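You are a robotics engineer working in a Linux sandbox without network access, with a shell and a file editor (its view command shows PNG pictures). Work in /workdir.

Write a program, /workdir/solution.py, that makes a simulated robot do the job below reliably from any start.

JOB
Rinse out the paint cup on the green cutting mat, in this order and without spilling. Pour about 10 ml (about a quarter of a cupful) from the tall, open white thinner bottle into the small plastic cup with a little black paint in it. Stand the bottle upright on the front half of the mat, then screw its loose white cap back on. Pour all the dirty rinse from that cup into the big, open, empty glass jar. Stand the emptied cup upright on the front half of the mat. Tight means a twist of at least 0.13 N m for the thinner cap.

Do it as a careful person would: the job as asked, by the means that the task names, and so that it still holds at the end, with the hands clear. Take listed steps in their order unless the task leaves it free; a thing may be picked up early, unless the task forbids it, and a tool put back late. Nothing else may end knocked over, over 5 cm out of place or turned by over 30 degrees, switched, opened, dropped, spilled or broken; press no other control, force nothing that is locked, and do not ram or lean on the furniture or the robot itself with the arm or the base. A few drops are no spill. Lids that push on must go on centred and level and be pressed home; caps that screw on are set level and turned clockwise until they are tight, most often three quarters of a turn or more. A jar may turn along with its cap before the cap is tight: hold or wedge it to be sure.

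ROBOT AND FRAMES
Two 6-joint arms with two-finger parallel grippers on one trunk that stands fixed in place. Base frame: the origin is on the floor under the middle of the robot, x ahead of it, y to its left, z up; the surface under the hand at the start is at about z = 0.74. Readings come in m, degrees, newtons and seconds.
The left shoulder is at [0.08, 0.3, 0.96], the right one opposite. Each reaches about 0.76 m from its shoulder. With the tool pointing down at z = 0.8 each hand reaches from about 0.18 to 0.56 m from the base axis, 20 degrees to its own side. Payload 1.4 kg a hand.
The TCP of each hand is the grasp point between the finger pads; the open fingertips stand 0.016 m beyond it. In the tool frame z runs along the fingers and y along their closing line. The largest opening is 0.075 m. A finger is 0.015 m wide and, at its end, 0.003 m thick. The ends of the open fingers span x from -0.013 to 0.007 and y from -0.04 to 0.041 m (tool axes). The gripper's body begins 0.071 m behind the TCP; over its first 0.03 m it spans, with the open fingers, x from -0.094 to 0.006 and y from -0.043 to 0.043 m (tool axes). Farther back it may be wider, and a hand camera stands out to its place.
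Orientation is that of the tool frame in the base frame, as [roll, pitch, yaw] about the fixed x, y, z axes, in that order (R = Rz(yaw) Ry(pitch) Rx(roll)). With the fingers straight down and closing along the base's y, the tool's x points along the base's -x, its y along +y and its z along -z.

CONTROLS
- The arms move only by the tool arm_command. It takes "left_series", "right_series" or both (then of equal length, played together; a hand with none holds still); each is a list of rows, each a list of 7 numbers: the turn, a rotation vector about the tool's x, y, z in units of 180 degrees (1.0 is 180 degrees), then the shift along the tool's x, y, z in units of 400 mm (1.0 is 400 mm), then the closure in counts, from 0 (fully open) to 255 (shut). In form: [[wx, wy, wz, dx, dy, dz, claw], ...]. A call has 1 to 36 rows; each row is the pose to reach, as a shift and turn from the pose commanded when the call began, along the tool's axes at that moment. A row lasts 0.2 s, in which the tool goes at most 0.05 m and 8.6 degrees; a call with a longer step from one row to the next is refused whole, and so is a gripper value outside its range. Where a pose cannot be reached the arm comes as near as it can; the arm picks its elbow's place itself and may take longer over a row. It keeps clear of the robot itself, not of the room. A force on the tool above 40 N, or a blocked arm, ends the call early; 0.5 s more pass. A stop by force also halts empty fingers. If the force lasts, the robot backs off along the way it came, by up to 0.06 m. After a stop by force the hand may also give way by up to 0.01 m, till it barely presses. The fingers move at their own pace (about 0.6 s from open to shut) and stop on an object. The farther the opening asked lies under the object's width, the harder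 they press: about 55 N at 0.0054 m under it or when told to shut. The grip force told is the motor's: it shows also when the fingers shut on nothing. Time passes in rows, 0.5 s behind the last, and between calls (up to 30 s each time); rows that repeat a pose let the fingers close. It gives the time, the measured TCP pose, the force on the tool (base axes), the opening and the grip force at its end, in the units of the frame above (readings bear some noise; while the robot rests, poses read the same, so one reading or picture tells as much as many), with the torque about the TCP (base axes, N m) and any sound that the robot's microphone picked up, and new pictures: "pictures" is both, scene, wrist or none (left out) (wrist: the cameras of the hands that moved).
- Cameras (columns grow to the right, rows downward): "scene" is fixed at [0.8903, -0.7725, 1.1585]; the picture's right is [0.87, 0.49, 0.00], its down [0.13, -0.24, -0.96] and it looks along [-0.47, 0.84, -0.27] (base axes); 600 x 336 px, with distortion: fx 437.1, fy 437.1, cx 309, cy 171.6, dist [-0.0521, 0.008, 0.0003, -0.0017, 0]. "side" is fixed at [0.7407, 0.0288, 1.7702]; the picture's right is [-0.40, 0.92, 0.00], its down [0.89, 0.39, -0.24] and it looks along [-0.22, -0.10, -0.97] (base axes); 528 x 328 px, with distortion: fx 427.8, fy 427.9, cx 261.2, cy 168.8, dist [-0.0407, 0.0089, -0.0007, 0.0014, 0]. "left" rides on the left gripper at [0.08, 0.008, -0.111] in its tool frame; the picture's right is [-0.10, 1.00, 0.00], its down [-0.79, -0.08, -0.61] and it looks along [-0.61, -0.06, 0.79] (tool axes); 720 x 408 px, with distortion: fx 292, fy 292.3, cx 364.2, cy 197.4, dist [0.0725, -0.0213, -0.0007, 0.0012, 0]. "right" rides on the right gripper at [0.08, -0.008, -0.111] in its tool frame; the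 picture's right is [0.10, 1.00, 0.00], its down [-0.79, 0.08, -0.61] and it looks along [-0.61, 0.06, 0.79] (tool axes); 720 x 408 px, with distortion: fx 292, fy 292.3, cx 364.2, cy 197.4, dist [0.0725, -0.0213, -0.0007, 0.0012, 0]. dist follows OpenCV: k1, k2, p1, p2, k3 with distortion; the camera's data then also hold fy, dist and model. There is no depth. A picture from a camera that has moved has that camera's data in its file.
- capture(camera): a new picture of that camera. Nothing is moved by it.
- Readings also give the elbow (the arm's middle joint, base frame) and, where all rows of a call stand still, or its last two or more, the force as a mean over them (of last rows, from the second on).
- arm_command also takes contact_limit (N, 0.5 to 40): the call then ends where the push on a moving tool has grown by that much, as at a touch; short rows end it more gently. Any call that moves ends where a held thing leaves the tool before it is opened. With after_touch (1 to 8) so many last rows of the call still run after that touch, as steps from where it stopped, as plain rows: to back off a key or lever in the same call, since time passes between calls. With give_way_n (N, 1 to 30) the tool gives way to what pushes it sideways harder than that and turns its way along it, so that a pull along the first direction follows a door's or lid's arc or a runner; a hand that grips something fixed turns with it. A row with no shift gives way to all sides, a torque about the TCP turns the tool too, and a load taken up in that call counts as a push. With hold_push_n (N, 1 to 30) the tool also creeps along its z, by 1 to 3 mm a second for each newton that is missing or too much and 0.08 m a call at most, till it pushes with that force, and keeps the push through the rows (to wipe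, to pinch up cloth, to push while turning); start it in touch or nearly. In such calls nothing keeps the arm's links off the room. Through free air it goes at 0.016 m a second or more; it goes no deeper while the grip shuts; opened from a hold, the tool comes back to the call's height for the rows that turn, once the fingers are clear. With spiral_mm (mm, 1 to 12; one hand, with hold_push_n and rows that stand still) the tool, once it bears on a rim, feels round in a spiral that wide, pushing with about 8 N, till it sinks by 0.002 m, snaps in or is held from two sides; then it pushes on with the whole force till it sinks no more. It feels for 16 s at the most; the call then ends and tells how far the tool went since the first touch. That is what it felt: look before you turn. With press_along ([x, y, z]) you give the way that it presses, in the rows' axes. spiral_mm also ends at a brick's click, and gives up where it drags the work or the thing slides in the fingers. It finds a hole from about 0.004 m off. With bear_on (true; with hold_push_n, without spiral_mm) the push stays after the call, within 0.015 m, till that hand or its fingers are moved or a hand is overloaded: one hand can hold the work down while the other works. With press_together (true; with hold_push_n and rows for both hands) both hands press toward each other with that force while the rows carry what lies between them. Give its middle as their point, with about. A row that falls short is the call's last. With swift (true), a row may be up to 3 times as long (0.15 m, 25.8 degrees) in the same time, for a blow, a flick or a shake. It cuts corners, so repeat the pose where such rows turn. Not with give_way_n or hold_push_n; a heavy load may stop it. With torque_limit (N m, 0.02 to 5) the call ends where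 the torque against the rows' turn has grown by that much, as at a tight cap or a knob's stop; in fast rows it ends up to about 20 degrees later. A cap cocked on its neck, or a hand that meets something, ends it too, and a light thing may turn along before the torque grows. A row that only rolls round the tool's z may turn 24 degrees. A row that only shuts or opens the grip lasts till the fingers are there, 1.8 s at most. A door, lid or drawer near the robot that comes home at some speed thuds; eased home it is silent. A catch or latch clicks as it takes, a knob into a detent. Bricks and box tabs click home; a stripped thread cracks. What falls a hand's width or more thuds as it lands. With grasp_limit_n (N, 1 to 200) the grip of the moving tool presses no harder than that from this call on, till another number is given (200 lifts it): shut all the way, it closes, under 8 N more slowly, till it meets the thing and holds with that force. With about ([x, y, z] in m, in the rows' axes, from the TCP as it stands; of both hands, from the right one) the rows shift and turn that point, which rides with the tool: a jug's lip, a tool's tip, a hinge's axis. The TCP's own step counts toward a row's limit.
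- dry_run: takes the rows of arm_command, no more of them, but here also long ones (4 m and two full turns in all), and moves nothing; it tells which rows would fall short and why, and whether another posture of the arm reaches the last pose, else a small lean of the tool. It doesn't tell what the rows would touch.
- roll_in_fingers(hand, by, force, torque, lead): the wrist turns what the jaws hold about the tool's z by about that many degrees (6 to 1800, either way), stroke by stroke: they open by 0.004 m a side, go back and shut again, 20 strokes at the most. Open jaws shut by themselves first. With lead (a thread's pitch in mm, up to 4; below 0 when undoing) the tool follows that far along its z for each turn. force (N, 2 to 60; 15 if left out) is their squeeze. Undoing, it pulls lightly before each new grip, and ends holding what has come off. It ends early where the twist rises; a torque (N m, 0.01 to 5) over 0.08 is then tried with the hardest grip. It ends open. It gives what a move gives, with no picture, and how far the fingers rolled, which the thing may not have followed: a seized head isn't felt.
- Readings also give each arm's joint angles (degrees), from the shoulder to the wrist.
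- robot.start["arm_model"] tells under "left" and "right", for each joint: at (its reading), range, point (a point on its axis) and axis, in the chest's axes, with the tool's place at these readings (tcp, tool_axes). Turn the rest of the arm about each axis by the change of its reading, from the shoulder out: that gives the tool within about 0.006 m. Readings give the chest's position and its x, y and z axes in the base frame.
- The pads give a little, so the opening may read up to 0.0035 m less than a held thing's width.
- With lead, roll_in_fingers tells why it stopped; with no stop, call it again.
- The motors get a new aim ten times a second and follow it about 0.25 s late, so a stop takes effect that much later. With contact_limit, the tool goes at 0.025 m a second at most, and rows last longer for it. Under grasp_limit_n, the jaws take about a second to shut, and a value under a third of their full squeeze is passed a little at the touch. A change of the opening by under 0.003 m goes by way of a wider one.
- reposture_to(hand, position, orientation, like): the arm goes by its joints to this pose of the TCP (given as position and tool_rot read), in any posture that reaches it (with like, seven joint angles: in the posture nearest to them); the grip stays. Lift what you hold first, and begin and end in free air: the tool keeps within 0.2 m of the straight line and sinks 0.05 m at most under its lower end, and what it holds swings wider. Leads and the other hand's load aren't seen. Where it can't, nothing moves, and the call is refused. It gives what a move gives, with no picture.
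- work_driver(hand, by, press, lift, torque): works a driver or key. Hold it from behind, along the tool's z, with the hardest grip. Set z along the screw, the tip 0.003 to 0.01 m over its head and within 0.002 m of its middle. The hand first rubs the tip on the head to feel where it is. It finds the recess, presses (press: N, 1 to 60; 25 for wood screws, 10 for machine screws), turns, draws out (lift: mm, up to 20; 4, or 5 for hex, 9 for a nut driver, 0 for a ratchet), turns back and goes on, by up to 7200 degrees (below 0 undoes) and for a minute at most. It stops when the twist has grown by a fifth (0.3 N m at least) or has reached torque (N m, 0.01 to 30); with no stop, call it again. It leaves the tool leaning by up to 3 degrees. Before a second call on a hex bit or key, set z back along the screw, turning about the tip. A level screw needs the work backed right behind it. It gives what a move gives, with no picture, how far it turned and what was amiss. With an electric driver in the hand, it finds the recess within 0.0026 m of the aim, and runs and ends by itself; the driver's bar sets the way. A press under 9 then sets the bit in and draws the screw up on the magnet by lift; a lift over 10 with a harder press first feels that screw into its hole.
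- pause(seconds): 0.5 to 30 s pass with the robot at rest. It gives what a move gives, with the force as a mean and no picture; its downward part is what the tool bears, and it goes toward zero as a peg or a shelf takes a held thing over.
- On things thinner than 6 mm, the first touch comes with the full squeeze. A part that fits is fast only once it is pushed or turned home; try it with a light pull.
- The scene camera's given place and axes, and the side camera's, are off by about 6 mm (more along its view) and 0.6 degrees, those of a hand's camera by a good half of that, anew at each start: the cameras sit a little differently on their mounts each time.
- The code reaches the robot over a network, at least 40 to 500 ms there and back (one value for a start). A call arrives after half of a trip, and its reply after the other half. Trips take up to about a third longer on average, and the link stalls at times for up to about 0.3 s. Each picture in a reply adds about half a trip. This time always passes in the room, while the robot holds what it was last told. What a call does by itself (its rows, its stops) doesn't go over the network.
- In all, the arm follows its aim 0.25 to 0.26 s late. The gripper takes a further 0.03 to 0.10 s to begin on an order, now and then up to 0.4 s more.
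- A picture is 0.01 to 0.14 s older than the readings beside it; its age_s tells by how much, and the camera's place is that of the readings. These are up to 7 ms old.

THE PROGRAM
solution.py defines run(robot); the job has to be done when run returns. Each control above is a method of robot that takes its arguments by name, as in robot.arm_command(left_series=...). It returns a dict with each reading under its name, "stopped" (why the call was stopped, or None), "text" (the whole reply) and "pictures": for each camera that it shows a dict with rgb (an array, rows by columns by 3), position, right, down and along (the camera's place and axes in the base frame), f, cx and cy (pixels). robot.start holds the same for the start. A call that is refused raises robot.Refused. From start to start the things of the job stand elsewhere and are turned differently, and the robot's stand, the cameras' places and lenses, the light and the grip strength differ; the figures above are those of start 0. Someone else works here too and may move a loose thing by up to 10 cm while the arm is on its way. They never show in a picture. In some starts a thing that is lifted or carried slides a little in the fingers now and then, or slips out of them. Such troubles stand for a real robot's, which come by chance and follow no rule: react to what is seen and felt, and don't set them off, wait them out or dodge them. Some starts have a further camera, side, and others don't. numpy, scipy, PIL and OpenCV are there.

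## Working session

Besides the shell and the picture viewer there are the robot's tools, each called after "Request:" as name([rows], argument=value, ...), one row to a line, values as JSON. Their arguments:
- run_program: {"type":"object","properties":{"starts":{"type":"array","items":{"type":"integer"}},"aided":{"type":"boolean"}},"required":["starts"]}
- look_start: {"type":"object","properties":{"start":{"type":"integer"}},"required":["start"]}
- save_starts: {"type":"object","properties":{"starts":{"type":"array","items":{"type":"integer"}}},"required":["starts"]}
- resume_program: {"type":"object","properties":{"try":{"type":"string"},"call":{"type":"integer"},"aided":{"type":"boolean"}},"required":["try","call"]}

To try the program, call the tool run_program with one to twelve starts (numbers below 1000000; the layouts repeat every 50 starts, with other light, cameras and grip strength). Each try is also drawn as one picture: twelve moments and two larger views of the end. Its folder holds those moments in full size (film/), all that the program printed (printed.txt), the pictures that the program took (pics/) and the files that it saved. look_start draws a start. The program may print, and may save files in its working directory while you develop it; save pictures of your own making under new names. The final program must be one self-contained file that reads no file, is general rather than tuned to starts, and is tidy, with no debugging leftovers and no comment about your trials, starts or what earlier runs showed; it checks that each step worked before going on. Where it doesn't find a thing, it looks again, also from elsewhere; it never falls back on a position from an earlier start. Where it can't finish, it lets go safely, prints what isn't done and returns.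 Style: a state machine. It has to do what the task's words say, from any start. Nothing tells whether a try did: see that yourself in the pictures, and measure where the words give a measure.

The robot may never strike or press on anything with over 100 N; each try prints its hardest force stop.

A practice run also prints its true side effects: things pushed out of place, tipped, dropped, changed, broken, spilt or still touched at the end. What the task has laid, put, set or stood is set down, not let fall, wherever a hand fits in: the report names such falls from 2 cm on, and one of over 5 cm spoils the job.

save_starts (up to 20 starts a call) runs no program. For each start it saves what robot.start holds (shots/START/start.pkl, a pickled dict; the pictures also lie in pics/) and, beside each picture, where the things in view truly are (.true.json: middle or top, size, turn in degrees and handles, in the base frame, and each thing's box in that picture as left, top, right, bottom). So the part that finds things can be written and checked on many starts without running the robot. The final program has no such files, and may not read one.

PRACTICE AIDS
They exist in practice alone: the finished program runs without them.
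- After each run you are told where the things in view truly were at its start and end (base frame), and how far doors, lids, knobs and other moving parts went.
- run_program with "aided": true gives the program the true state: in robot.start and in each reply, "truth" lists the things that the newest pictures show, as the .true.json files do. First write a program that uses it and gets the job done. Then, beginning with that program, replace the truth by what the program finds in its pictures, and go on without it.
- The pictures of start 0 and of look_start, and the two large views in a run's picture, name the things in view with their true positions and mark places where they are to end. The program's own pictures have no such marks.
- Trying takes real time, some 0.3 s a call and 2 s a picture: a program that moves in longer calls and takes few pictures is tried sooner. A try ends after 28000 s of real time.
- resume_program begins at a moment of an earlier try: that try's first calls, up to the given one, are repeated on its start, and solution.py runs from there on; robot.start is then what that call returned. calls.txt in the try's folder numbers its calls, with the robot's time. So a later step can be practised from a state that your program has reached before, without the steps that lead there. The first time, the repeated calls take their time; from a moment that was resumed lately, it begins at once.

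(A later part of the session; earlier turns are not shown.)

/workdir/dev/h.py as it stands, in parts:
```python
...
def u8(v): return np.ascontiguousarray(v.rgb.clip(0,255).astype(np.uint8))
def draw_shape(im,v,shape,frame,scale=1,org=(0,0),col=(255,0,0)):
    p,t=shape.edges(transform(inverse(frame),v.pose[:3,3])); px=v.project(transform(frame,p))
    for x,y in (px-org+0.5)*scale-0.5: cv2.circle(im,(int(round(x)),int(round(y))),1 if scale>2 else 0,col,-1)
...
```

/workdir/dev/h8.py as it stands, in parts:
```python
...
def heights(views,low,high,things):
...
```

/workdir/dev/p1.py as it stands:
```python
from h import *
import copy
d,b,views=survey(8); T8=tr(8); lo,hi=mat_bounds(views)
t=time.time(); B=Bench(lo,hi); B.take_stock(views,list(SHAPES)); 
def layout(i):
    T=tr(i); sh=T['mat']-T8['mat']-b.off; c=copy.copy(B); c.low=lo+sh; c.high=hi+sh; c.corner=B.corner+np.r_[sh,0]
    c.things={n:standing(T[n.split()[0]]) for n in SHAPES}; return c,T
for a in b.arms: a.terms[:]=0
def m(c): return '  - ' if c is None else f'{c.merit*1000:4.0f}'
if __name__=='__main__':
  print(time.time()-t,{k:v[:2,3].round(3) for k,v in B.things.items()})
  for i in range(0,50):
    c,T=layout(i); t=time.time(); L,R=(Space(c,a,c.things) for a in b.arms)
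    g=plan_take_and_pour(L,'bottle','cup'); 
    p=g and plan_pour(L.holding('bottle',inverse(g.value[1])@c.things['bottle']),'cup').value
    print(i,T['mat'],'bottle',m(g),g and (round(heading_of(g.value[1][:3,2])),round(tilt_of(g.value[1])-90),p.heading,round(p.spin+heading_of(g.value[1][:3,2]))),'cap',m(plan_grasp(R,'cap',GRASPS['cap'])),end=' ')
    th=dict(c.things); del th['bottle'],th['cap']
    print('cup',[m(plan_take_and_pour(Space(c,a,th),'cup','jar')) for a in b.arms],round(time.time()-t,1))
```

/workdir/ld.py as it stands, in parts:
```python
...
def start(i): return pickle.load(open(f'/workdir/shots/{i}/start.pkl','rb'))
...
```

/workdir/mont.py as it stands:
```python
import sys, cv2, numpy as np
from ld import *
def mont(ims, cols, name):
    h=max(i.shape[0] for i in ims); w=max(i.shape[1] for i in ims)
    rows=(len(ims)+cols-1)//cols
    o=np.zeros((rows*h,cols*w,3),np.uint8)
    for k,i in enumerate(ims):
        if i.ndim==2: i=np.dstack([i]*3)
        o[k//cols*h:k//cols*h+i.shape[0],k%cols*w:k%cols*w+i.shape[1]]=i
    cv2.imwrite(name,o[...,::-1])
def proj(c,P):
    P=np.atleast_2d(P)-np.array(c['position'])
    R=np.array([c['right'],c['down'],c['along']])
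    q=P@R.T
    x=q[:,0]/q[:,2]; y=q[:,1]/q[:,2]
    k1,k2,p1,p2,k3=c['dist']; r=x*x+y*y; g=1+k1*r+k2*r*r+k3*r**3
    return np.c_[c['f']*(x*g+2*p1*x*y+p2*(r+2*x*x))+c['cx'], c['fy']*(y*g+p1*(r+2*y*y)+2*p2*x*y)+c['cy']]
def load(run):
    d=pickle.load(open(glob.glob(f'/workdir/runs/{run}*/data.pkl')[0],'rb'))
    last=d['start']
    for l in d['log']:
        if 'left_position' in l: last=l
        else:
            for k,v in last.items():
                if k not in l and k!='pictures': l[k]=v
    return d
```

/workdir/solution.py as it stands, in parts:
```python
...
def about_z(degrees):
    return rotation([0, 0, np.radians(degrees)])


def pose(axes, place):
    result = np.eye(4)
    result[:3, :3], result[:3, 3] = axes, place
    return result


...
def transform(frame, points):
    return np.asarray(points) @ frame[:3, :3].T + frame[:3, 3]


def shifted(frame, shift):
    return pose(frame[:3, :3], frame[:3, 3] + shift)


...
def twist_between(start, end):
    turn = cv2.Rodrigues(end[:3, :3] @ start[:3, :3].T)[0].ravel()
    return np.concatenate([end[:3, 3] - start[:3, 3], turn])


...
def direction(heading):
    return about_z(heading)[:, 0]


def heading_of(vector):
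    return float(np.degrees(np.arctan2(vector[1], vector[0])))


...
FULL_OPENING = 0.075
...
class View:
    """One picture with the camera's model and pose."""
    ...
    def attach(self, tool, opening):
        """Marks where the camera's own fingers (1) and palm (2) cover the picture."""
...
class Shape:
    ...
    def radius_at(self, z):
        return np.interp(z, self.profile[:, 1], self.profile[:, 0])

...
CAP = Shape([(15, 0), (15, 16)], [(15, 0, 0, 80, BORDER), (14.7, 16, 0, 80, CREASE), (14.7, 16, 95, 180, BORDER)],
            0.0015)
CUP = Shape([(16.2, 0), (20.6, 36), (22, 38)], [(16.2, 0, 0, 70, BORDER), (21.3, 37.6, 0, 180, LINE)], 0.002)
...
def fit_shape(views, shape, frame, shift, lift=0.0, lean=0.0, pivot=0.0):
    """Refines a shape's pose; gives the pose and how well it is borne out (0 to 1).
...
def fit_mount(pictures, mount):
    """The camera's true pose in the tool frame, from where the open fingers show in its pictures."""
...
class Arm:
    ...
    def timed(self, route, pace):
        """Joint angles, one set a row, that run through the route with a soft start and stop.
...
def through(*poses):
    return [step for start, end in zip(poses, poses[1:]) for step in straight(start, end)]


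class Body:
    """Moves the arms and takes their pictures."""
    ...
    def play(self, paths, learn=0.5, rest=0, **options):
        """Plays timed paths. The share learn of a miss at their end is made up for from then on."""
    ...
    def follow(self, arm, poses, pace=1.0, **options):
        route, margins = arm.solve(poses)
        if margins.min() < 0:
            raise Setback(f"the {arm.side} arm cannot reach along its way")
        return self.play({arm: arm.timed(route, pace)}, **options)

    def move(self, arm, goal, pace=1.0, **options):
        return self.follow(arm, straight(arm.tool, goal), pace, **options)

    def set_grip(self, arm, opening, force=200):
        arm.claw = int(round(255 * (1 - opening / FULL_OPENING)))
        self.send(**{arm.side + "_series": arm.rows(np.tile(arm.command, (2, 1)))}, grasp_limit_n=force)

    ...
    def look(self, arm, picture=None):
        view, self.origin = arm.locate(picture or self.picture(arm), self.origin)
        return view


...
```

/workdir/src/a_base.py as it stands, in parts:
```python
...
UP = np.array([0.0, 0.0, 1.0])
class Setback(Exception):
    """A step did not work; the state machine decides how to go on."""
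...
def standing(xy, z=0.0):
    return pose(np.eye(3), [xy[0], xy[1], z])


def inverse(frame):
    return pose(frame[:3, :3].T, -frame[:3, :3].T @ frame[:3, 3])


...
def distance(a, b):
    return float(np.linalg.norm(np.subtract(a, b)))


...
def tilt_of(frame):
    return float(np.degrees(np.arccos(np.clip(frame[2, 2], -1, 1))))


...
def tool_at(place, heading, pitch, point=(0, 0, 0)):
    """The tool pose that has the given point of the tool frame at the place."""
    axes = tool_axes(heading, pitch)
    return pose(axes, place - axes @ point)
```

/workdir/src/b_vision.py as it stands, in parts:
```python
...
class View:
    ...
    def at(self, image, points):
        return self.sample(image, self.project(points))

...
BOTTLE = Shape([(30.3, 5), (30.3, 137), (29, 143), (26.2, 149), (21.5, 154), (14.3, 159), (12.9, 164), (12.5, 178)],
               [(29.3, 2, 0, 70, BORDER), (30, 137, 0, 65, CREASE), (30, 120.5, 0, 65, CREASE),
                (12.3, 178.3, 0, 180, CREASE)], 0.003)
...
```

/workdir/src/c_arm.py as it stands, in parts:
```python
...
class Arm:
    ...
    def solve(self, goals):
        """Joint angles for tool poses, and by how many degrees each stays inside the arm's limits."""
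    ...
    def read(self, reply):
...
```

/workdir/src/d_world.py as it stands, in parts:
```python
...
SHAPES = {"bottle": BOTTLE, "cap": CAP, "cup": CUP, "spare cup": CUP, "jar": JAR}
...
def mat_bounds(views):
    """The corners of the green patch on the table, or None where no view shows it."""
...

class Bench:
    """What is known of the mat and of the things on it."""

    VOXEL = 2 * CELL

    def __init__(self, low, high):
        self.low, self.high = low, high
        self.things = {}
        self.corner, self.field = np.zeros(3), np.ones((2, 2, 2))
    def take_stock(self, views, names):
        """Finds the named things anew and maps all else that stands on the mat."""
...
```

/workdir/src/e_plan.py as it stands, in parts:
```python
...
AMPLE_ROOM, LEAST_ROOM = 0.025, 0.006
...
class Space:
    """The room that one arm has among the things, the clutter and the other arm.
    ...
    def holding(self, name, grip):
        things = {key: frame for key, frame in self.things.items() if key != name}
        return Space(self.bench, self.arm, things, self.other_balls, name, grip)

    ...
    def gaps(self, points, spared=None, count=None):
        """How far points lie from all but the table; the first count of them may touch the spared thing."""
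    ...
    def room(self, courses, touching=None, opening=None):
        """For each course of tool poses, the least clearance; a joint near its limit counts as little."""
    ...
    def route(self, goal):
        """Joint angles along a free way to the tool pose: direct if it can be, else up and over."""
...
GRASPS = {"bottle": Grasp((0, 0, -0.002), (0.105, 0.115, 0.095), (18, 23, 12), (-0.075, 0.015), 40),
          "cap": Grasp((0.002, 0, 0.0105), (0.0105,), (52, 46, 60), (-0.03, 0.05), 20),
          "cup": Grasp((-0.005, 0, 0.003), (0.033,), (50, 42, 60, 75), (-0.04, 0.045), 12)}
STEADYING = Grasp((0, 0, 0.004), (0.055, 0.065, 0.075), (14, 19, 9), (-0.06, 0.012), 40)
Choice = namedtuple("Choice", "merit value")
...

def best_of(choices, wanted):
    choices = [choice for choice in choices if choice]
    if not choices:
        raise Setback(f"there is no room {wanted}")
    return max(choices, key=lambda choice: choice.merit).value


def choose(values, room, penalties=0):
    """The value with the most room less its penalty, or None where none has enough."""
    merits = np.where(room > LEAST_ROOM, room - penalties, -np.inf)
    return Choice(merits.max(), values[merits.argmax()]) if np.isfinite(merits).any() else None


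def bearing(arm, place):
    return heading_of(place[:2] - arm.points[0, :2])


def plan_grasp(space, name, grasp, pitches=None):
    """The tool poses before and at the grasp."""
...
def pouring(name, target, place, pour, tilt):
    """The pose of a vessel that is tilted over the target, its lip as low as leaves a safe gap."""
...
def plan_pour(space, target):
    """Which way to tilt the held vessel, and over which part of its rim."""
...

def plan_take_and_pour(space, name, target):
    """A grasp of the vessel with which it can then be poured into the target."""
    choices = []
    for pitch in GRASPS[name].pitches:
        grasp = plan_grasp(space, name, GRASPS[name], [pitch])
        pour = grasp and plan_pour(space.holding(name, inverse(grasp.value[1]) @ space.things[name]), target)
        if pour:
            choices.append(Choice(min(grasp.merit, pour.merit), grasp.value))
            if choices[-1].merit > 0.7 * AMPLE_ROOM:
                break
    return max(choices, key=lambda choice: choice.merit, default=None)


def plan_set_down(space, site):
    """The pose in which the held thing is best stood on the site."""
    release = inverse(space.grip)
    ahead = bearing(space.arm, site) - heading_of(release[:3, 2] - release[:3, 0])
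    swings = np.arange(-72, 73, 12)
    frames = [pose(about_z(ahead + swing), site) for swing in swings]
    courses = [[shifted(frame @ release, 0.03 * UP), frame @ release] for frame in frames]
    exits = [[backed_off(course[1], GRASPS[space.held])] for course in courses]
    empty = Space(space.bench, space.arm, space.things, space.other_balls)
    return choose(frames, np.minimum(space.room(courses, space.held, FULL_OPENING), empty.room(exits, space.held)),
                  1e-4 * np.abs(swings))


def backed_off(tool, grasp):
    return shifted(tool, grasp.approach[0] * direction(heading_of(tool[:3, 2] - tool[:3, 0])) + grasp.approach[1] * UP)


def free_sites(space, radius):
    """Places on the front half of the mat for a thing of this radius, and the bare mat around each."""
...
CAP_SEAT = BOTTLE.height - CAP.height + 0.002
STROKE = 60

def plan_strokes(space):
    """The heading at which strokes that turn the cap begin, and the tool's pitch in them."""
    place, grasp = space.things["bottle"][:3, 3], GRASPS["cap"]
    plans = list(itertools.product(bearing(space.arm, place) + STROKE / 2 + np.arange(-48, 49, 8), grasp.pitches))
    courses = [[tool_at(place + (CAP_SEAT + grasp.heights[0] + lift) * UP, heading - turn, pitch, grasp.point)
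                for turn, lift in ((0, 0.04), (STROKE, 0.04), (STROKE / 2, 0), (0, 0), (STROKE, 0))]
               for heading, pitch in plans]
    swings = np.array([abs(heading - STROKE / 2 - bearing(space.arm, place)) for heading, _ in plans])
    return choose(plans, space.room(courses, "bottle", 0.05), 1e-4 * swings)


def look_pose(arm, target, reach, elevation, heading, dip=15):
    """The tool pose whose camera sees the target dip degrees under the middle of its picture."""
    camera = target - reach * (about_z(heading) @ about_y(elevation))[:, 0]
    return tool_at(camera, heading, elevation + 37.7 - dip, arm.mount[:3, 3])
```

```bash
cd /workdir && python - <<'EOF'
s=open('src/e_plan.py').read()
old=s[s.index("def plan_strokes("):s.index("def look_pose(")]
new='''def plan_strokes(space, pitch):
    """The heading at which strokes that turn the cap begin."""
    place, grasp = space.things["bottle"][:3, 3], GRASPS["cap"]
    swings = np.arange(-48, 49, 8)
    headings = bearing(space.arm, place) + STROKE / 2 + swings
    courses = [[tool_at(place + (CAP_SEAT + grasp.heights[0] + lift) * UP, heading - turn, pitch, grasp.point)
                for turn, lift in ((0, 0.03), (STROKE, 0.03), (STROKE / 2, 0), (0, 0), (STROKE, 0))]
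               for heading in headings]
    return choose(headings, space.room(courses, "bottle", 0.05), 1e-4 * np.abs(swings))


def plan_steadying(space, capper):
    """A low grasp of the standing bottle, and the space that it leaves to the other arm."""
    hold = plan_grasp(space, "bottle", STEADYING)
    balls = hold and space.balls(space.arm.solve(hold.value[1])[0], 2 * BOTTLE.radius)
    return hold, Space(space.bench, capper, space.things, balls)


def plan_take_cap(space, holder):
    """A grasp of the cap with which it can be screwed on while the other arm steadies the bottle."""
    hold, over_bottle = plan_steadying(Space(space.bench, holder, space.things), space.arm)
    return first_choice(weakest(plan_grasp(space, "cap", GRASPS["cap"], [pitch]), plan_strokes(over_bottle, pitch), hold)
                        for pitch in (GRASPS["cap"].pitches if hold else ()))


def plan_bottle_site(space, capper):
    """Where to stand the bottle so that it can be capped and is then out of the cup's way."""
    options = []
    for site, spare in zip(*free_sites(space, BOTTLE.radius)):
        things = dict(space.things, bottle=standing(site))
        if distance(site[:2], capper.points[0, :2]) < 0.68 and (standing_it := plan_set_down(space, site)):
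            capping = plan_take_cap(Space(space.bench, capper, things), space.arm)
            options.append(weakest(standing_it, capping, Choice(spare, None)))
    choices = []
    for option in sorted(filter(None, options), key=lambda option: -option.merit)[:25]:
        if any(choice.merit >= option.merit for choice in choices):
            break
        things = {name: frame for name, frame in dict(space.things, bottle=option.value).items() if name != "cap"}
        rinsing = first_choice(plan_take_and_pour(Space(space.bench, arm, things), "cup", "jar")
                               for arm in (capper, space.arm))
        choices.append(weakest(option, rinsing or Choice(0.01 * option.merit, None)))
    plan_bottle_site.dbg = (len(options), len(list(filter(None, options))), len(choices))
    return first_choice(choices)


'''
s=s.replace(old,new)
old=s[s.index("def best_of("):s.index("def choose(")]
new='''def first_choice(choices):
    """The best of the choices, or the first that has ample room."""
    best = None
    for choice in filter(None, choices):
        best = choice if best is None or choice.merit > best.merit else best
        if best.merit > 0.75 * AMPLE_ROOM:
            break
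    return best


def weakest(choice, *conditions):
    """The choice, rated by the worst of it and of what must go with it."""
    return Choice(min(each.merit for each in (choice, *conditions)), choice.value) if choice and all(conditions) else None


def decided(choice, purpose):
    if not choice:
        raise Setback(f"there is no room to {purpose}")
    return choice.value


'''
s=s.replace(old,new)
old=s[s.index("def plan_take_and_pour("):s.index("def plan_set_down(")]
new='''def plan_take_and_pour(space, name, target):
    """A grasp of the vessel with which it can then be poured into the target."""
    grasps = filter(None, (plan_grasp(space, name, GRASPS[name], [pitch]) for pitch in GRASPS[name].pitches))
    return first_choice(weakest(grasp, plan_pour(space.holding(name, inverse(grasp.value[1]) @ space.things[name]), target))
                        for grasp in grasps)


'''
s=s.replace(old,new)
s=s.replace("(52, 46, 60)","(54, 47, 62, 70)")
open('src/e_plan.py','w').write(s)
EOF
cd dev; cat > p2.py <<'EOF'
from p1 import *
for i in range(int(sys.argv[1]),50,2):
    c,T=layout(i); t=time.time(); L,R=(Space(c,a,c.things) for a in b.arms)
    g=plan_take_and_pour(L,'bottle','cup'); H=L.holding('bottle',inverse(g.value[1])@c.things['bottle'])
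    s=plan_bottle_site(H,b.right)
    print(i,T['mat'],'jar',(T['jar']-T['mat']).round(2),plan_bottle_site.dbg,m(s),end=' ')
    if s:
        th=dict(c.things,bottle=s.value); k=plan_take_cap(Space(c,b.right,th),b.left); del th['cap']
        print((s.value[:2,3]-T['mat']).round(3),'cap',m(k),round(tilt_of(k.value[1])-90),'cup',[m(plan_take_and_pour(Space(c,a,th),'cup','jar')) for a in b.arms],end='')
    print(' ',round(time.time()-t))
EOF
export OMP_NUM_THREADS=1 OPENBLAS_NUM_THREADS=1; python p2.py 0 > /tmp/o0 2>&1 & python p2.py 1 > /tmp/o1 2>&1; wait; cat /tmp/o0 /tmp/o1 | sort -n | tr -s ' '
```

```text
0 [ 0.59 -0.1 ] jar [-0.08 -0.01] (50, 22, 1) 14 [-0.086 -0.194] cap 14 54 cup [' 18', ' 17'] 7
1 [ 0.54 -0.1 ] jar [-0.08 -0.1 ] (69, 21, 18) 3 [-0.086 0.091] cap 10 70 cup [' - ', ' 3'] 16
2 [ 0.54 -0.1 ] jar [-0.1 -0.04] (71, 25, 1) 18 [-0.086 -0.194] cap 18 62 cup [' 18', ' 12'] 9
3 [ 0.54 -0.05] jar [-0.09 0.01] (72, 32, 1) 19 [-0.086 -0.164] cap 19 62 cup [' 22', ' 24'] 9
4 [ 0.54 -0.1 ] jar [-0.08 -0.1 ] (72, 24, 10) 8 [-0.086 0.106] cap 10 70 cup [' - ', ' 8'] 14
5 [ 0.54 -0.15] jar [-0.08 -0.06] (59, 20, 4) 10 [-0.086 0.121] cap 10 70 cup [' - ', ' 11'] 10
6 [ 0.54 -0.1 ] jar [-0.07 -0.03] (71, 23, 1) 18 [-0.086 -0.194] cap 18 62 cup [' 18', ' 12'] 11
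7 [ 0.59 -0.15] jar [-0.09 -0.02] (40, 8, 2) 13 [-0.086 0.091] cap 13 54 cup [' - ', ' 20'] 7
8 [ 0.49 -0.1 ] jar [-0.08 -0.02] (84, 39, 1) 18 [-0.086 -0.179] cap 18 54 cup [' 22', ' 23'] 10
9 [ 0.54 -0.1 ] jar [-0.09 -0.04] (74, 29, 1) 18 [-0.086 -0.194] cap 18 62 cup [' 18', ' 17'] 11
10 [ 0.49 -0.1 ] jar [-0.08 -0.11] (73, 31, 14) 6 [-0.071 0.061] cap 14 70 cup [' - ', ' 6'] 15
11 [ 0.59 -0.1 ] jar [-0.08 -0.02] (40, 24, 1) 12 [-0.086 -0.194] cap 12 54 cup [' 18', ' 9'] 7
12 [ 0.54 -0.15] jar [-0.07 -0.05] (56, 19, 1) 16 [-0.086 -0.179] cap 16 54 cup [' - ', ' 17'] 8
13 [ 0.49 -0.1 ] jar [-0.09 -0.12] (74, 33, 6) 12 [-0.071 0.061] cap 15 70 cup [' - ', ' 12'] 12
14 [ 0.49 -0.1 ] jar [-0.1 0.11] (98, 63, 1) 21 [-0.056 -0.149] cap 21 70 cup [' 24', ' 22'] 11
15 [ 0.54 -0.05] jar [-0.08 -0.07] (66, 26, 1) 17 [-0.086 -0.194] cap 17 54 cup [' 18', ' 20'] 8
16 [ 0.54 -0.1 ] jar [-0.07 -0.12] (67, 22, 22) 0 [-0.086 0.076] cap 20 62 cup [' - ', ' - '] 17
17 [ 0.49 -0.1 ] jar [-0.09 -0.04] (78, 39, 1) 18 [-0.086 -0.194] cap 18 62 cup [' 22', ' 18'] 9
18 [ 0.54 -0.1 ] jar [-0.07 -0.03] (70, 23, 2) 18 [-0.086 -0.179] cap 19 62 cup [' 18', ' 12'] 10
19 [ 0.54 -0.15] jar [-0.09 -0.09] (58, 23, 9) 8 [-0.086 0.076] cap 21 70 cup [' - ', ' 8'] 10
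20 [ 0.49 -0.15] jar [-0.09 -0.14] (86, 36, 13) 11 [-0.071 0.061] cap 15 62 cup [' - ', ' 11'] 17
21 [ 0.49 -0.1 ] jar [-0.09 -0.04] (91, 40, 1) 18 [-0.086 -0.194] cap 18 70 cup [' 22', ' 18'] 11
22 [ 0.54 -0.1 ] jar [-0.1 -0.09] (78, 24, 4) 11 [-0.071 0.121] cap 11 47 cup [' - ', ' 15'] 14
23 [ 0.59 -0.1 ] jar [-0.09 -0.02] (37, 18, 1) 14 [-0.086 -0.179] cap 14 47 cup [' 18', ' 9'] 7
24 [ 0.49 -0.05] jar [-0.09 -0.06] (89, 41, 1) 18 [-0.086 -0.194] cap 18 70 cup [' 22', ' 24'] 12
25 [ 0.54 -0.1 ] jar [-0.08 -0.09] (83, 22, 4) 11 [-0.071 0.121] cap 11 47 cup [' - ', ' 18'] 14
26 [ 0.54 -0.05] jar [-0.1 -0.05] (65, 26, 1) 18 [-0.086 -0.194] cap 18 54 cup [' 22', ' 22'] 10
27 [ 0.59 -0.05] jar [-0.08 -0.07] (46, 25, 7) 6 [-0.086 -0.194] cap 6 47 cup [' 15', ' - '] 11
28 [ 0.49 -0.1 ] jar [-0.08 -0.11] (71, 31, 4) 12 [-0.071 0.061] cap 15 70 cup [' - ', ' 12'] 10
29 [ 0.59 -0.05] jar [-0.08 -0.12] (45, 12, 11) 4 [-0.071 0.061] cap 8 54 cup [' - ', ' 4'] 12
30 [ 0.54 -0.1 ] jar [-0.08 -0.04] (73, 23, 2) 18 [-0.086 -0.194] cap 18 62 cup [' 18', ' 17'] 12
31 [ 0.54 -0.1 ] jar [-0.1 0.08] (88, 42, 1) 20 [-0.086 -0.104] cap 20 62 cup [' 22', ' 23'] 14
32 [ 0.54 -0.1 ] jar [-0.08 -0.03] (69, 23, 2) 18 [-0.086 -0.194] cap 18 62 cup [' 18', ' 12'] 11
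33 [ 0.54 -0.1 ] jar [-0.09 -0.06] (77, 23, 1) 11 [-0.071 0.121] cap 11 47 cup [' - ', ' 19'] 12
34 [ 0.54 -0.1 ] jar [-0.1 -0.03] (85, 29, 1) 18 [-0.086 -0.194] cap 18 62 cup [' 22', ' 17'] 13
35 [ 0.59 -0.1 ] jar [-0.08 -0. ] (37, 20, 6) 10 [-0.086 -0.179] cap 10 54 cup [' 18', ' 9'] 9
36 [ 0.59 -0.15] jar [-0.09 -0.08] (49, 15, 5) 16 [-0.086 0.121] cap 20 54 cup [' - ', ' 16'] 11
37 [ 0.54 -0.1 ] jar [-0.1 -0.11] (68, 24, 2) 18 [-0.086 0.076] cap 20 62 cup [' - ', ' 18'] 12
38 [ 0.54 -0.05] jar [-0.09 -0.15] (65, 30, 21) 7 [-0.056 0.046] cap 9 62 cup [' - ', ' 7'] 19
39 [ 0.54 -0.15] jar [-0.09 0.01] (65, 25, 1) 17 [-0.086 -0.164] cap 17 70 cup [' 18', ' 17'] 11
40 [ 0.54 -0.05] jar [-0.09 -0.06] (73, 27, 1) 17 [-0.086 -0.194] cap 17 54 cup [' 20', ' 10'] 11
41 [ 0.54 -0.15] jar [-0.1 -0.04] (63, 18, 2) 13 [-0.086 0.061] cap 13 54 cup [' - ', ' 20'] 9
42 [ 0.54 -0.1 ] jar [-0.08 -0.05] (69, 22, 1) 18 [-0.086 -0.194] cap 18 62 cup [' 18', ' 12'] 11
43 [ 0.49 -0.05] jar [-0.09 -0.04] (85, 40, 1) 18 [-0.086 -0.194] cap 18 62 cup [' 22', ' 24'] 12
44 [ 0.49 -0.1 ] jar [-0.09 -0.01] (90, 43, 1) 17 [-0.086 -0.194] cap 17 70 cup [' 22', ' 24'] 12
45 [ 0.49 -0.1 ] jar [-0.08 -0.12] (74, 33, 6) 11 [-0.071 0.061] cap 15 70 cup [' - ', ' 11'] 12
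46 [ 0.49 -0.15] jar [-0.1 -0.01] (78, 28, 1) 16 [-0.086 -0.194] cap 16 62 cup [' 18', ' 17'] 11
47 [ 0.54 -0.1 ] jar [-0.08 -0.11] (67, 21, 10) 8 [-0.071 0.061] cap 15 70 cup [' - ', ' 8'] 15
48 [ 0.54 -0.15] jar [-0.09 -0.07] (59, 19, 1) 12 [-0.086 0.091] cap 17 70 cup [' - ', ' 12'] 10
49 [ 0.49 -0.1 ] jar [-0.07 -0.07] (74, 33, 2) 19 [-0.086 -0.194] cap 19 70 cup [' 18', ' 21'] 10
```

```bash
cd /workdir && python - <<'EOF'
s=open('src/e_plan.py').read()
s+='''def plan_look(space, target, subject, reach, elevation, heading):
    """A pose, near the one asked for, from which the camera has a free sight of the target."""
    options = np.array(list(itertools.product((1, 1.15, 1.3, 1.5, 1.75, 2), (0, -8, 8, 16),
                                              range(-45, 46, 15), (15, 24))))
    tools = np.array([look_pose(space.arm, target, reach * further, elevation + higher, heading + aside, dip)
                      for further, higher, aside, dip in options])
    sight = np.linspace(target, (tools @ space.arm.mount)[:, :3, 3], 30, axis=1)[:, 3:]
    room = np.minimum(space.room(tools[:, None]), space.gaps(sight, subject).min(1) - 0.008)
    return choose(tools, room, np.abs(options - (1, 0, 0, 15)) @ (0.012, 2e-4, 1e-4, 1e-4))


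'''
open('src/e_plan.py','w').write(s)
s=open('src/d_world.py').read()
s=s.replace('''class Bench:''','''def liquid_in(view, frame):
    """The millilitres in a standing cup, from how far up the liquid hides the mat behind its far wall."""
    levels = np.arange(0.001, 0.034, 0.0001)
    radii = CUP.radius_at(levels) - 0.0009
    behind = heading_of(frame[:3, 3] - view.pose[:3, 3])
    wall = np.array([direction(behind + aside) for aside in range(-48, 49, 4)])
    colour = view.at(view.smooth, frame[:3, 3] + radii[:, None, None] * wall + levels[:, None, None] * UP)
    rise = ndimage.gaussian_filter1d(np.median(colour[..., 1] - colour[..., 0], 1), 8, order=1, mode="nearest")
    return float(np.pi * (radii[:rise.argmax()] ** 2).sum() * 100)


class Bench:''')
open('src/d_world.py','w').write(s)
EOF
cat > src/f_job.py <<'EOF'
# --------------------------------------------------------------------------- skills

class Hands:
    """What the robot can do on the bench: look, take and put down."""

    def __init__(self, robot):
        self.body = Body(robot)
        self.bench = None

    def space(self, arm):
        other = self.body.other(arm)
        balls = Space(self.bench, other, {}, None, other.held, other.grip).balls(other.q[None], other.opening)
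        return Space(self.bench, arm, self.bench.things, balls, arm.held, arm.grip)

    def travel(self, arm, goal):
        self.body.play({arm: arm.timed(self.space(arm).route(goal), 0.5 if arm.held else 1.0)})

    def park(self, arm):
        outward = 30 * np.sign(arm.points[0, 1])
        self.travel(arm, tool_at(arm.points[0] * (1, 1, 0) + 0.24 * direction(outward) + 0.25 * UP, outward, 75))

    def watch(self, arm, target, subject, reach, elevation, heading=None):
        heading = bearing(arm, target) if heading is None else heading
        self.travel(arm, decided(plan_look(self.space(arm), target, subject, reach, elevation, heading), "look"))
        return self.body.look(arm)

    def settle(self, arm, goal, tolerance, away=0.008 * UP):
        """Ends near the goal. Joints stick, so each correction backs off and comes anew."""
        self.body.move(arm, goal, 0.25, learn=0.7)
        for _ in range(4):
            note("settle", (arm.tool - goal)[:3, 3] * 1000, np.degrees(twist_between(goal, arm.tool)[3:]))
            if distance(arm.tool[:3, 3], goal[:3, 3]) < tolerance:
                break
            self.body.follow(arm, through(arm.tool, shifted(goal, away), goal), 0.1, learn=0.7)

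    def confirm(self, name, view):
        """Checks that the thing still stands where it was seen, and refines its place."""
        frame, support = fit_shape([view], SHAPES[name], self.bench.things[name], 0.0012)
        note("confirm", name, view.on_grid, support, (frame - self.bench.things[name])[:2, 3] * 1000, view=view, frame=frame)
        if support < 0.35:
            raise Setback(f"the {name} is no longer where it stood")
        self.bench.things[name] = frame

    def measure_grip(self, arm, views):
        """Finds how the held thing sits in the fingers now; gives how far it has slid."""
        shape, before = SHAPES[arm.held], arm.grip
        if arm.opening < shape.radius:
            raise Setback(f"the {arm.held} has slipped out of the fingers")
        frame, support = fit_shape(views, shape, arm.tool @ arm.grip, 0.001, 0.003, 2, inverse(arm.grip)[2, 3])
        note("grip", arm.held, support, twist_between(before, inverse(arm.tool) @ frame) * ([1000] * 3 + [57.3] * 3), view=views, frame=frame)
        if support > 0.35:
            arm.grip = inverse(arm.tool) @ frame
        return distance(transform(before, shape.height * UP), transform(arm.grip, shape.height * UP))

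    def grasp(self, arm, name, course, force):
        """Closes the fingers on a standing thing, looking on the way in that it is still there."""
        body, shape = self.body, SHAPES[name]
        before, tool = course
        planned = self.bench.things[name][:3, 3]
        self.travel(arm, before)
        self.confirm(name, body.look(arm))
        self.settle(arm, shifted(tool, self.bench.things[name][:3, 3] - planned), 0.0015 if shape is CAP else 0.0025,
                    0.15 * (before - tool)[:3, 3])
        self.confirm(name, body.look(arm))
        body.set_grip(arm, 0, force)
        note("grasped", name, arm.opening * 1000)
        if not 1.5 * shape.radius < arm.opening < 2 * shape.radius + 0.004:
            raise Setback(f"the fingers did not close on the {name}")

    def take(self, arm, name, course):
        self.grasp(arm, name, course, GRASPS[name].force)
        grip = inverse(arm.tool) @ self.bench.things.pop(name)
        arm.held, arm.grip = name, shifted(grip, (0, -transform(grip, inverse(grip)[2, 3] * UP)[1], 0))
        self.body.move(arm, shifted(arm.tool, 0.016 * UP), 0.2)
        self.measure_grip(arm, [self.body.look(arm)])

    def put_down(self, arm, frame, watcher=None):
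        body, name = self.body, arm.held
        self.travel(arm, shifted(frame, 0.018 * UP) @ inverse(arm.grip))
        self.measure_grip(arm, [body.look(arm)])
        self.settle(arm, shifted(frame, 0.005 * UP) @ inverse(arm.grip), 0.003)
        body.move(arm, shifted(frame, -0.0015 * UP) @ inverse(arm.grip), 0.05, learn=0)
        note("down", (arm.tool @ arm.grip - frame)[:3, 3] * 1000, tilt_of(arm.tool @ arm.grip), arm.force)
        self.bench.things[name] = standing((arm.tool @ arm.grip)[:2, 3])
        arm.held = None
        body.set_grip(arm, FULL_OPENING)
        body.move(arm, backed_off(arm.tool, GRASPS[name]), 0.3)
        self.confirm(name, body.look(arm))


# --------------------------------------------------------------------------- the job

class Job(Hands):
    def begin(self):
        body, pictures = self.body, self.body.robot.start["pictures"]
        views = {name: View(picture) for name, picture in pictures.items()}
        for arm in body.arms:
            arm.mount = inverse(arm.tool) @ views[arm.side].pose
            views[arm.side].attach(arm.tool, arm.opening)
        low, high = mat_bounds(views.values())
        middle = np.array([low[0] + 0.12, (low[1] + high[1]) / 2, 0])
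        replies = []
        for aside, heading, elevation in ((0.13, 0, 48), (0.08, 40, 52)):
            paths = {}
            for arm, sign in ((body.left, 1), (body.right, -1)):
                q, _ = arm.solve(look_pose(arm, middle + (0, sign * aside, 0), 0.42, elevation, -sign * heading))
                paths[arm] = arm.timed(q, 1)
            replies.append(body.play(paths, rest=1, pictures="wrist"))
        views = []
        for arm in body.arms:
            arm.mount = fit_mount([reply["pictures"][arm.side] for reply in replies], arm.mount)
            for reply in replies:
                arm.read(reply)
                views.append(body.look(arm, reply["pictures"][arm.side]))
        self.bench = Bench(*mat_bounds(views))
        self.bench.take_stock(views, list(SHAPES))
        note("things", *[x for k, v in self.bench.things.items() for x in (k, v[:2, 3] * 1000)])

    def take_bottle(self):
        arm = self.body.left
        self.park(self.body.right)
        self.take(arm, "bottle", decided(plan_take_and_pour(self.space(arm), "bottle", "cup"), "take the bottle"))

    def tilt(self, arm, target, pour, tilt, pace, **options):
        place, now = self.bench.things[target][:3, 3], tilt_of(arm.tool @ arm.grip)
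        tilts = np.linspace(now, tilt, int(abs(tilt - now) / 5) + 2)[1:]
        return self.body.follow(arm, [pouring(arm.held, target, place, pour, each) @ inverse(arm.grip) for each in tilts],
                                pace, **options)

    def pour_thinner(self):
        body, arm, watcher = self.body, self.body.left, self.body.right
        pour = decided(plan_pour(self.space(arm), "cup"), "pour")
        place = self.bench.things["cup"][:3, 3]
        self.travel(arm, pouring("bottle", "cup", place, pour, 0) @ inverse(arm.grip))
        self.tilt(arm, "cup", pour, 60, 0.6)
        view = self.watch(watcher, place + 0.015 * UP, "cup", 0.24, 40)
        self.confirm("cup", view)
        self.measure_grip(arm, [view, body.look(arm)])
        first = liquid_in(view, self.bench.things["cup"])
        note("pour", pour, first)
        tilt, gain = 66, 0
        while tilt < 105:
            self.tilt(arm, "cup", pour, tilt, 0.2, learn=0.3)
            view = body.look(watcher)
            last, gain = gain, liquid_in(view, self.bench.things["cup"]) - first
            note("level", body.time, tilt, tilt_of(arm.tool @ arm.grip), gain, view=view, frame=self.bench.things["cup"], bottle=arm.tool @ arm.grip)
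            if gain + (gain - last) > 9.5:
                break
            tilt += 2 if tilt < 76 else 0.7 if gain - last < 0.7 else 0
        self.tilt(arm, "cup", pour, 65, 0.6)
        view = body.look(watcher)
        note("level", body.time, 65, 65, liquid_in(view, self.bench.things["cup"]) - first, view=view, frame=self.bench.things["cup"], bottle=arm.tool @ arm.grip)
        self.park(watcher)
        self.tilt(arm, "cup", pour, 0, 0.6)

    def stand_bottle(self):
        arm = self.body.left
        self.put_down(arm, decided(plan_bottle_site(self.space(arm), self.body.right), "stand the bottle"))

    def take_cap(self):
        arm = self.body.right
        self.park(self.body.left)
        self.take(arm, "cap", decided(plan_take_cap(self.space(arm), self.body.left), "take the cap"))

    def screw_cap(self):
        body, holder, arm = self.body, self.body.left, self.body.right
        hold, space = plan_steadying(Space(self.bench, holder, self.bench.things), arm)
        pitch, grasp = tilt_of(inverse(arm.grip)) - 90, GRASPS["cap"]
        heading = decided(plan_strokes(space, pitch), "turn the cap")

        def tool(turn, z):
            release = inverse(arm.grip)
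            return pose(about_z(heading - turn - heading_of(release[:3, 2] - release[:3, 0])),
                        self.bench.things["bottle"][:3, 3] + z * UP) @ release

        self.travel(arm, tool(STROKE, 0.21))
        self.grasp(holder, "bottle", decided(hold, "hold the bottle"), STEADYING.force)
        views = []
        for turn in (STROKE, 0):
            body.move(arm, tool(turn, 0.19), 0.5)
            views.append(body.look(arm))
            self.measure_grip(arm, views[-1:])
        frame, support = fit_shape(views, BOTTLE, self.bench.things["bottle"], 0.002)
        note("neck", support, (frame - self.bench.things["bottle"])[:3, 3] * 1000, [v.on_grid for v in views], view=views, frame=frame)
        self.bench.things["bottle"] = frame
        self.settle(arm, tool(0, 0.183), 0.001)

        def state(label):
            note(label, (arm.tool @ arm.grip - frame)[:3, 3] * 1000, tilt_of(arm.tool @ arm.grip), arm.force, arm.torque, holder.torque, arm.opening * 1000, view=body.look(arm), frame=arm.tool @ arm.grip)

        state("seat")
        for z in (0.178, 0.174, 0.170, 0.166):
            body.move(arm, tool(0, z), 0.04, learn=0)
            state("seat")
            if (arm.tool @ arm.grip)[2, 3] > z + 0.004:
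                break
        for stroke in range(9):
            z = (arm.tool @ arm.grip)[2, 3]
            for a, b in ((0, 30), (30, 60)):
                reply = body.follow(arm, [tool(turn, z - 0.003) for turn in range(a + 5, b + 1, 5)], 0.8, learn=0)
                note("half", arm.torque, holder.torque, reply.get("sound", ""))
            state("stroke")
            z = (arm.tool @ arm.grip)[2, 3]
            body.move(arm, tool(STROKE, z + 0.0005), 0.2, learn=0)
            body.set_grip(arm, 0.045)
            body.follow(arm, [tool(turn, z) for turn in range(STROKE - 5, -1, -5)], 1)
            self.settle(arm, tool(0, z), 0.0015)
            if stroke < 8:
                body.set_grip(arm, 0, 20)
        arm.held = None
        body.move(arm, shifted(arm.tool, 0.04 * UP), 0.4)
        body.set_grip(arm, FULL_OPENING)
        note("capped", view=body.look(arm), frame=frame)
        body.set_grip(holder, FULL_OPENING)
        body.move(holder, backed_off(holder.tool, STEADYING), 0.3)
        self.park(holder)

    def take_cup(self):
        arm = self.body.right
        self.take(arm, "cup", decided(plan_take_and_pour(self.space(arm), "cup", "jar"), "take the cup"))

    def empty_cup(self):
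        body, arm, watcher = self.body, self.body.right, self.body.left
        pour = decided(plan_pour(self.space(arm), "jar"), "pour")
        place = self.bench.things["jar"][:3, 3]
        self.travel(arm, pouring("cup", "jar", place, pour, 0) @ inverse(arm.grip))
        self.measure_grip(arm, [body.look(arm)])
        for tilt, pace, rest in ((35, 0.5, 0), (60, 0.25, 0), (80, 0.25, 0), (105, 0.3, 8), (0, 0.8, 0)):
            self.tilt(arm, "jar", pour, tilt, pace, rest=rest)
            self.measure_grip(arm, [body.look(arm)])

    def stand_cup(self):
        arm = self.body.right
        space = self.space(arm)
        sites, spare = free_sites(space, CUP.radius)
        order = np.argsort(np.linalg.norm(sites - arm.tool[:3, 3], axis=1) - 5 * np.minimum(spare, 0.03))
        self.put_down(arm, decided(first_choice(plan_set_down(space, site) for site in sites[order]), "stand the cup"))
        self.park(arm)


EOF
cat > dev/log.py <<'EOF'

import pickle, traceback, time as _time
LOG = []
def _fmt(x):
    if isinstance(x, np.ndarray): return '[' + ' '.join(('%.2f' if np.abs(x).max() < 1 else '%.1f') % v for v in x.ravel()) + ']'
    if isinstance(x, (float, np.floating)): return '%.2f' % x
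    return str(x)
def _pack(v):
    if isinstance(v, View): return dict(png=cv2.imencode('.png', v.rgb.astype(np.uint8))[1], matrix=v.matrix, dist=v.distortion, pose=v.pose, tool=v.tool, opening=v.opening)
    if isinstance(v, list): return [_pack(x) for x in v]
    return v
def note(*a, **k):
    text = ' '.join(_fmt(x) for x in a)
    LOG.append(dict(label=a[0], args=[tuple(x) if isinstance(x, tuple) else x for x in a[1:]], text=text, call=len(Spy.calls), **{n: _pack(v) for n, v in k.items()}))
class Spy:
    calls = []
    def __init__(s, r): s.r = r; s.start = r.start; s.Refused = r.Refused
    def __getattr__(s, n):
        def f(**k):
            r = getattr(s.r, n)(**k); Spy.calls.append((n, k, {a: b for a, b in r.items() if a != 'pictures'})); return r
        return f
def logged(main, robot):
    try: main(Spy(robot))
    except Exception: note('CRASH', traceback.format_exc()); print(traceback.format_exc()[-600:])
    pickle.dump(dict(log=LOG, calls=Spy.calls), open('data.pkl', 'wb'))
    open('log.txt', 'w').write(''.join('%d c%d %s\n' % (i, l['call'], l['text']) for i, l in enumerate(LOG)))
EOF
cat > dev/e5.py <<'EOF'
def main(robot):
    j = Job(robot)
    for s in 'begin take_bottle pour_thinner stand_bottle take_cap screw_cap take_cup empty_cup stand_cup'.split():
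        note('STATE', s); getattr(j, s)()
def run(robot): logged(main, robot)
EOF
cat src/[a-f]_*.py dev/log.py dev/e5.py > solution.py; python -c "import solution"; python -m pyflakes solution.py 2>&1 | head
```

```text
python3.13: No module named pyflakes
```

Request:
run_program(starts=[8])

```text
start 8: the program ran to its end; ended at 41 s after 15 calls; force stops 0; side effects: thinner tipped; thinner is still touched; picture: runs/008_start8/film.png
truly, at the start (base frame, m): thinner bottle middle [0.586, -0.002, 0.831], turned -54.0 degrees; paint cup middle [0.468, 0.126, 0.761], turned 71.0 degrees; green cutting mat top [0.49, -0.1, 0.742], turned -90.0 degrees; waste jar middle [0.407, -0.123, 0.788], turned -91.0 degrees; spare airbrush middle [0.498, -0.418, 0.82], turned 162.0 degrees; spare airbrush middle [0.466, 0.452, 0.829], turned -68.0 degrees; spare airbrush holder middle [0.467, 0.438, 0.793], turned -90.0 degrees; spare airbrush middle [0.545, -0.418, 0.82], turned 162.0 degrees; bottle cap middle [0.572, 0.414, 0.868], turned -90.0 degrees; pipette middle [0.485, -0.143, 0.746], turned 88.0 degrees; cotton wad middle [0.575, -0.256, 0.75]; water bottle middle [0.572, 0.414, 0.807], turned -90.0 degrees; spare airbrush middle [0.596, -0.418, 0.82], turned 162.0 degrees; airbrush cup lid middle [0.414, 0.098, 0.745], turned -90.0 degrees; paint cap middle [0.627, -0.361, 0.788], turned -142.0 degrees; bottle cap middle [0.6, 0.465, 0.908], turned -82.0 degrees
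truly, at the end (base frame, m): thinner bottle middle [0.508, 0.205, 0.819], turned -86.0 degrees; paint cup middle [0.441, 0.156, 0.761], turned 90.0 degrees; green cutting mat top [0.49, -0.1, 0.742], turned -90.0 degrees; waste jar middle [0.407, -0.123, 0.788], turned -91.0 degrees; thinner cup middle [0.476, -0.005, 0.761], turned -130.0 degrees; airbrush cup lid middle [0.414, 0.098, 0.745], turned -90.0 degrees; thinner cap middle [0.54, -0.09, 0.75], turned -90.0 degrees; red clamp lever middle [0.69, 0.13, 0.783], turned to -0.0 degrees (shut 0.0, open 40.0); spring clamp middle [0.704, 0.121, 0.783], turned 152.0 degrees; cutting mat middle [0.587, -0.086, 0.741], turned -90.0 degrees; pipette middle [0.485, -0.143, 0.746], turned 88.0 degrees; water bottle middle [0.572, 0.414, 0.807], turned -90.0 degrees; bottle cap middle [0.572, 0.414, 0.868], turned -90.0 degrees; spring clamp middle [0.731, 0.115, 0.793], turned -90.0 degrees; spring clamp middle [0.741, 0.169, 0.793], turned -90.0 degrees; grey clamp lever middle [0.741, 0.155, 0.8], turned to -0.0 degrees (shut 0.0, open 40.0)
truly, parts that move: pipette bulb slides from 0 (shut) to 5 (open) mm: -0 at the start, -0 to -0 on the way, -0 at the end; beige stick's clip lever turns from 0 (shut) to 20 (open) degrees: -0 at the start, -0 to -0 on the way, -0 at the end; red clamp lever turns from 0 (shut) to 40 (open) degrees: -0 at the start, -0 to -0 on the way, -0 at the end; silver stick's clip lever turns from 0 (shut) to 20 (open) degrees: -0 at the start, -0 to -0 on the way, -0 at the end; grey clamp lever turns from 0 (shut) to 40 (open) degrees: -0 at the start, -0 to -0 on the way, -0 at the end; grey clamp lever turns from 0 (shut) to 40 (open) degrees: -0 at the start, -0 to -0 on the way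, -0 at the end; grey clamp lever turns from 0 (shut) to 40 (open) degrees: -0 at the start, -0 to -0 on the way, -0 at the end; grey clamp lever turns from 0 (shut) to 40 (open) degrees: -0 at the start, -0 to -0 on the way, -0 at the end
Traceback (most recent call last):
  File "solution.py", line 1456, in logged
    try: main(Spy(robot))
         ~~~~^^^^^^^^^^^^
  File "solution.py", line 1463, in main
    note('STATE', s); getattr(j, s)()
                      ~~~~~~~~~~~~~^^
  File "solution.py", line 1330, in pour_thinner
    self.confirm("cup", view)
    ~~~~~~~~~~~~^^^^^^^^^^^^^
  File "solution.py", line 1234, in confirm
    raise Setback(f"the {name} is no longer where it stood")
<run_path>.Setback: the cup is no longer where it stood
```

```bash
cd /workdir && head -12 runs/008_start8/log.txt; wc -l solution.py src/*
```

```text
0 c0 STATE begin
1 c2 things bottle [586.7 -2.5] cap [540.0 -90.6] cup [468.3 125.7] spare cup [476.7 -4.9] jar [407.3 -123.3]
2 c2 STATE take_bottle
3 c5 confirm bottle True 0.42 [-2.8 0.5]
4 c6 settle [0.5 -1.2 3.2] [-0.19 -0.61 -0.02]
5 c7 settle [0.70 -0.34 0.97] [-0.15 -0.16 -0.08]
6 c8 confirm bottle True 0.39 [-1.4 0.6]
7 c9 grasped bottle 58.90
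8 c11 grip bottle 0.59 [-2.3 -0.5 1.9 -0.0 -0.5 0.0]
9 c11 STATE pour_thinner
10 c15 confirm cup True 0.22 [-1.4 1.2]
11 c15 CRASH Traceback (most recent call last):
  1464 solution.py
   117 src/a_base.py
   367 src/b_vision.py
   263 src/c_arm.py
   155 src/d_world.py
   291 src/e_plan.py
   240 src/f_job.py
  2897 total
```

View /workdir/runs/008_start8/film.png

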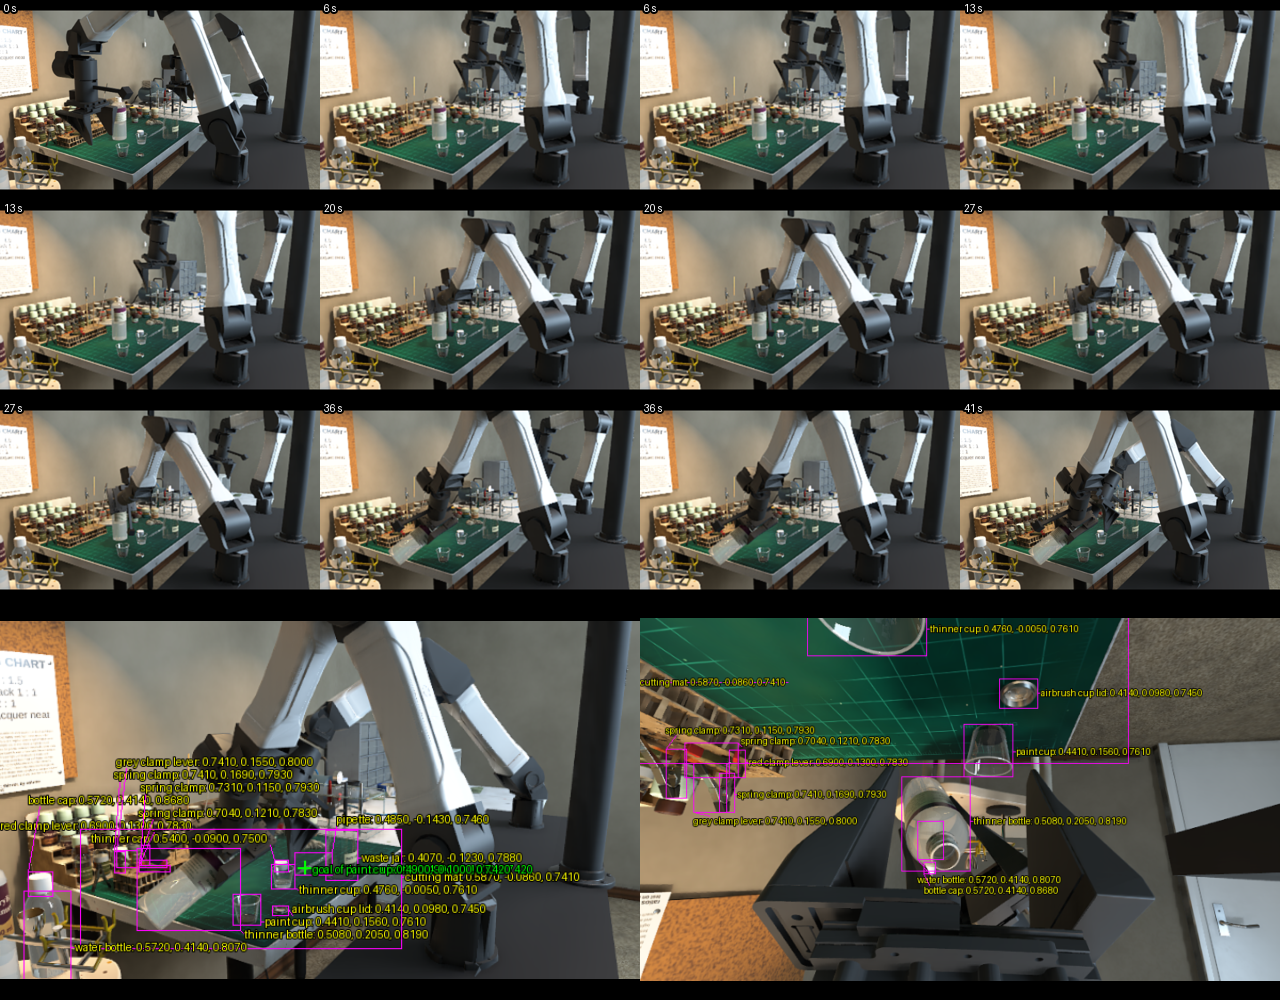

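```bash
cd /workdir/dev && cat >> h.py <<'EOF'
def unpack(p):
    if isinstance(p,list): return [unpack(x) for x in p]
    v=View(dict(rgb=cv2.imdecode(p['png'],1),f=p['matrix'][0,0],fy=p['matrix'][1,1],cx=p['matrix'][0,2],cy=p['matrix'][1,2],dist=p['dist'],right=[1,0,0],down=[0,1,0],along=[0,0,1],position=np.zeros(3)))
    v.pose=p['pose']
    if p['tool'] is not None: v.attach(p['tool'],p['opening'])
    return v
def runlog(n,s): return pickle.load(open(f'/workdir/runs/{n:03d}_start{s}/data.pkl','rb'))
EOF
python - <<'EOF'
from h import *
d=runlog(8,8)
for n,k,r in d['calls'][11:]: print(n,{a:len(b) if isinstance(b,list) else b for a,b in k.items()},r.get('stopped'),r.get('right_position'),r.get('right_tool_rot'),r.get('left_position'),[x for x in r if not x.startswith(('left_','right_'))])
v=unpack(d['log'][10]['view']); print(v.pose.round(3))
ims=[]
for k in (3,6,8,10):
    l=d['log'][k]; v=unpack(l['view']); v=v[0] if isinstance(v,list) else v; im=u8(v); draw_shape(im,v,SHAPES[l['args'][0]],l['frame']); draw_shape(im,v,CUP,standing((.4683,.1257))); ims.append(im[::-1,::-1])
mont(ims,2,'../v/a.png')
EOF
```

```text
arm_command {'left_series': 19} None [0.2682, -0.4232, 0.9932] [180.0, 16.8, 151.2] [0.4858, 0.14, 0.8935] ['stopped', 'text', 'time', "left joints allow a turn about the tool's z of", 'chest position', 'chest axes']
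arm_command {'left_series': 19} None [0.2681, -0.4232, 0.9932] [180.0, 16.8, 151.2] [0.5045, 0.1837, 0.8245] ['stopped', 'text', 'time', "left joints allow a turn about the tool's z of", 'chest position', 'chest axes']
arm_command {'right_series': 21} None [0.442, 0.0608, 0.8428] [-178.4, 36.7, -101.9] [0.5042, 0.1835, 0.8242] ['stopped', 'text', 'time', "right joints allow a turn about the tool's z of", 'chest position', 'chest axes']
capture {'camera': 'right'} None None None None ['stopped', 'text', 'taken']
[[-0.985  0.005  0.173  0.421]
 [ 0.166  0.304  0.938 -0.076]
 [-0.048  0.953 -0.301  0.139]
 [ 0.     0.     0.     1.   ]]
```

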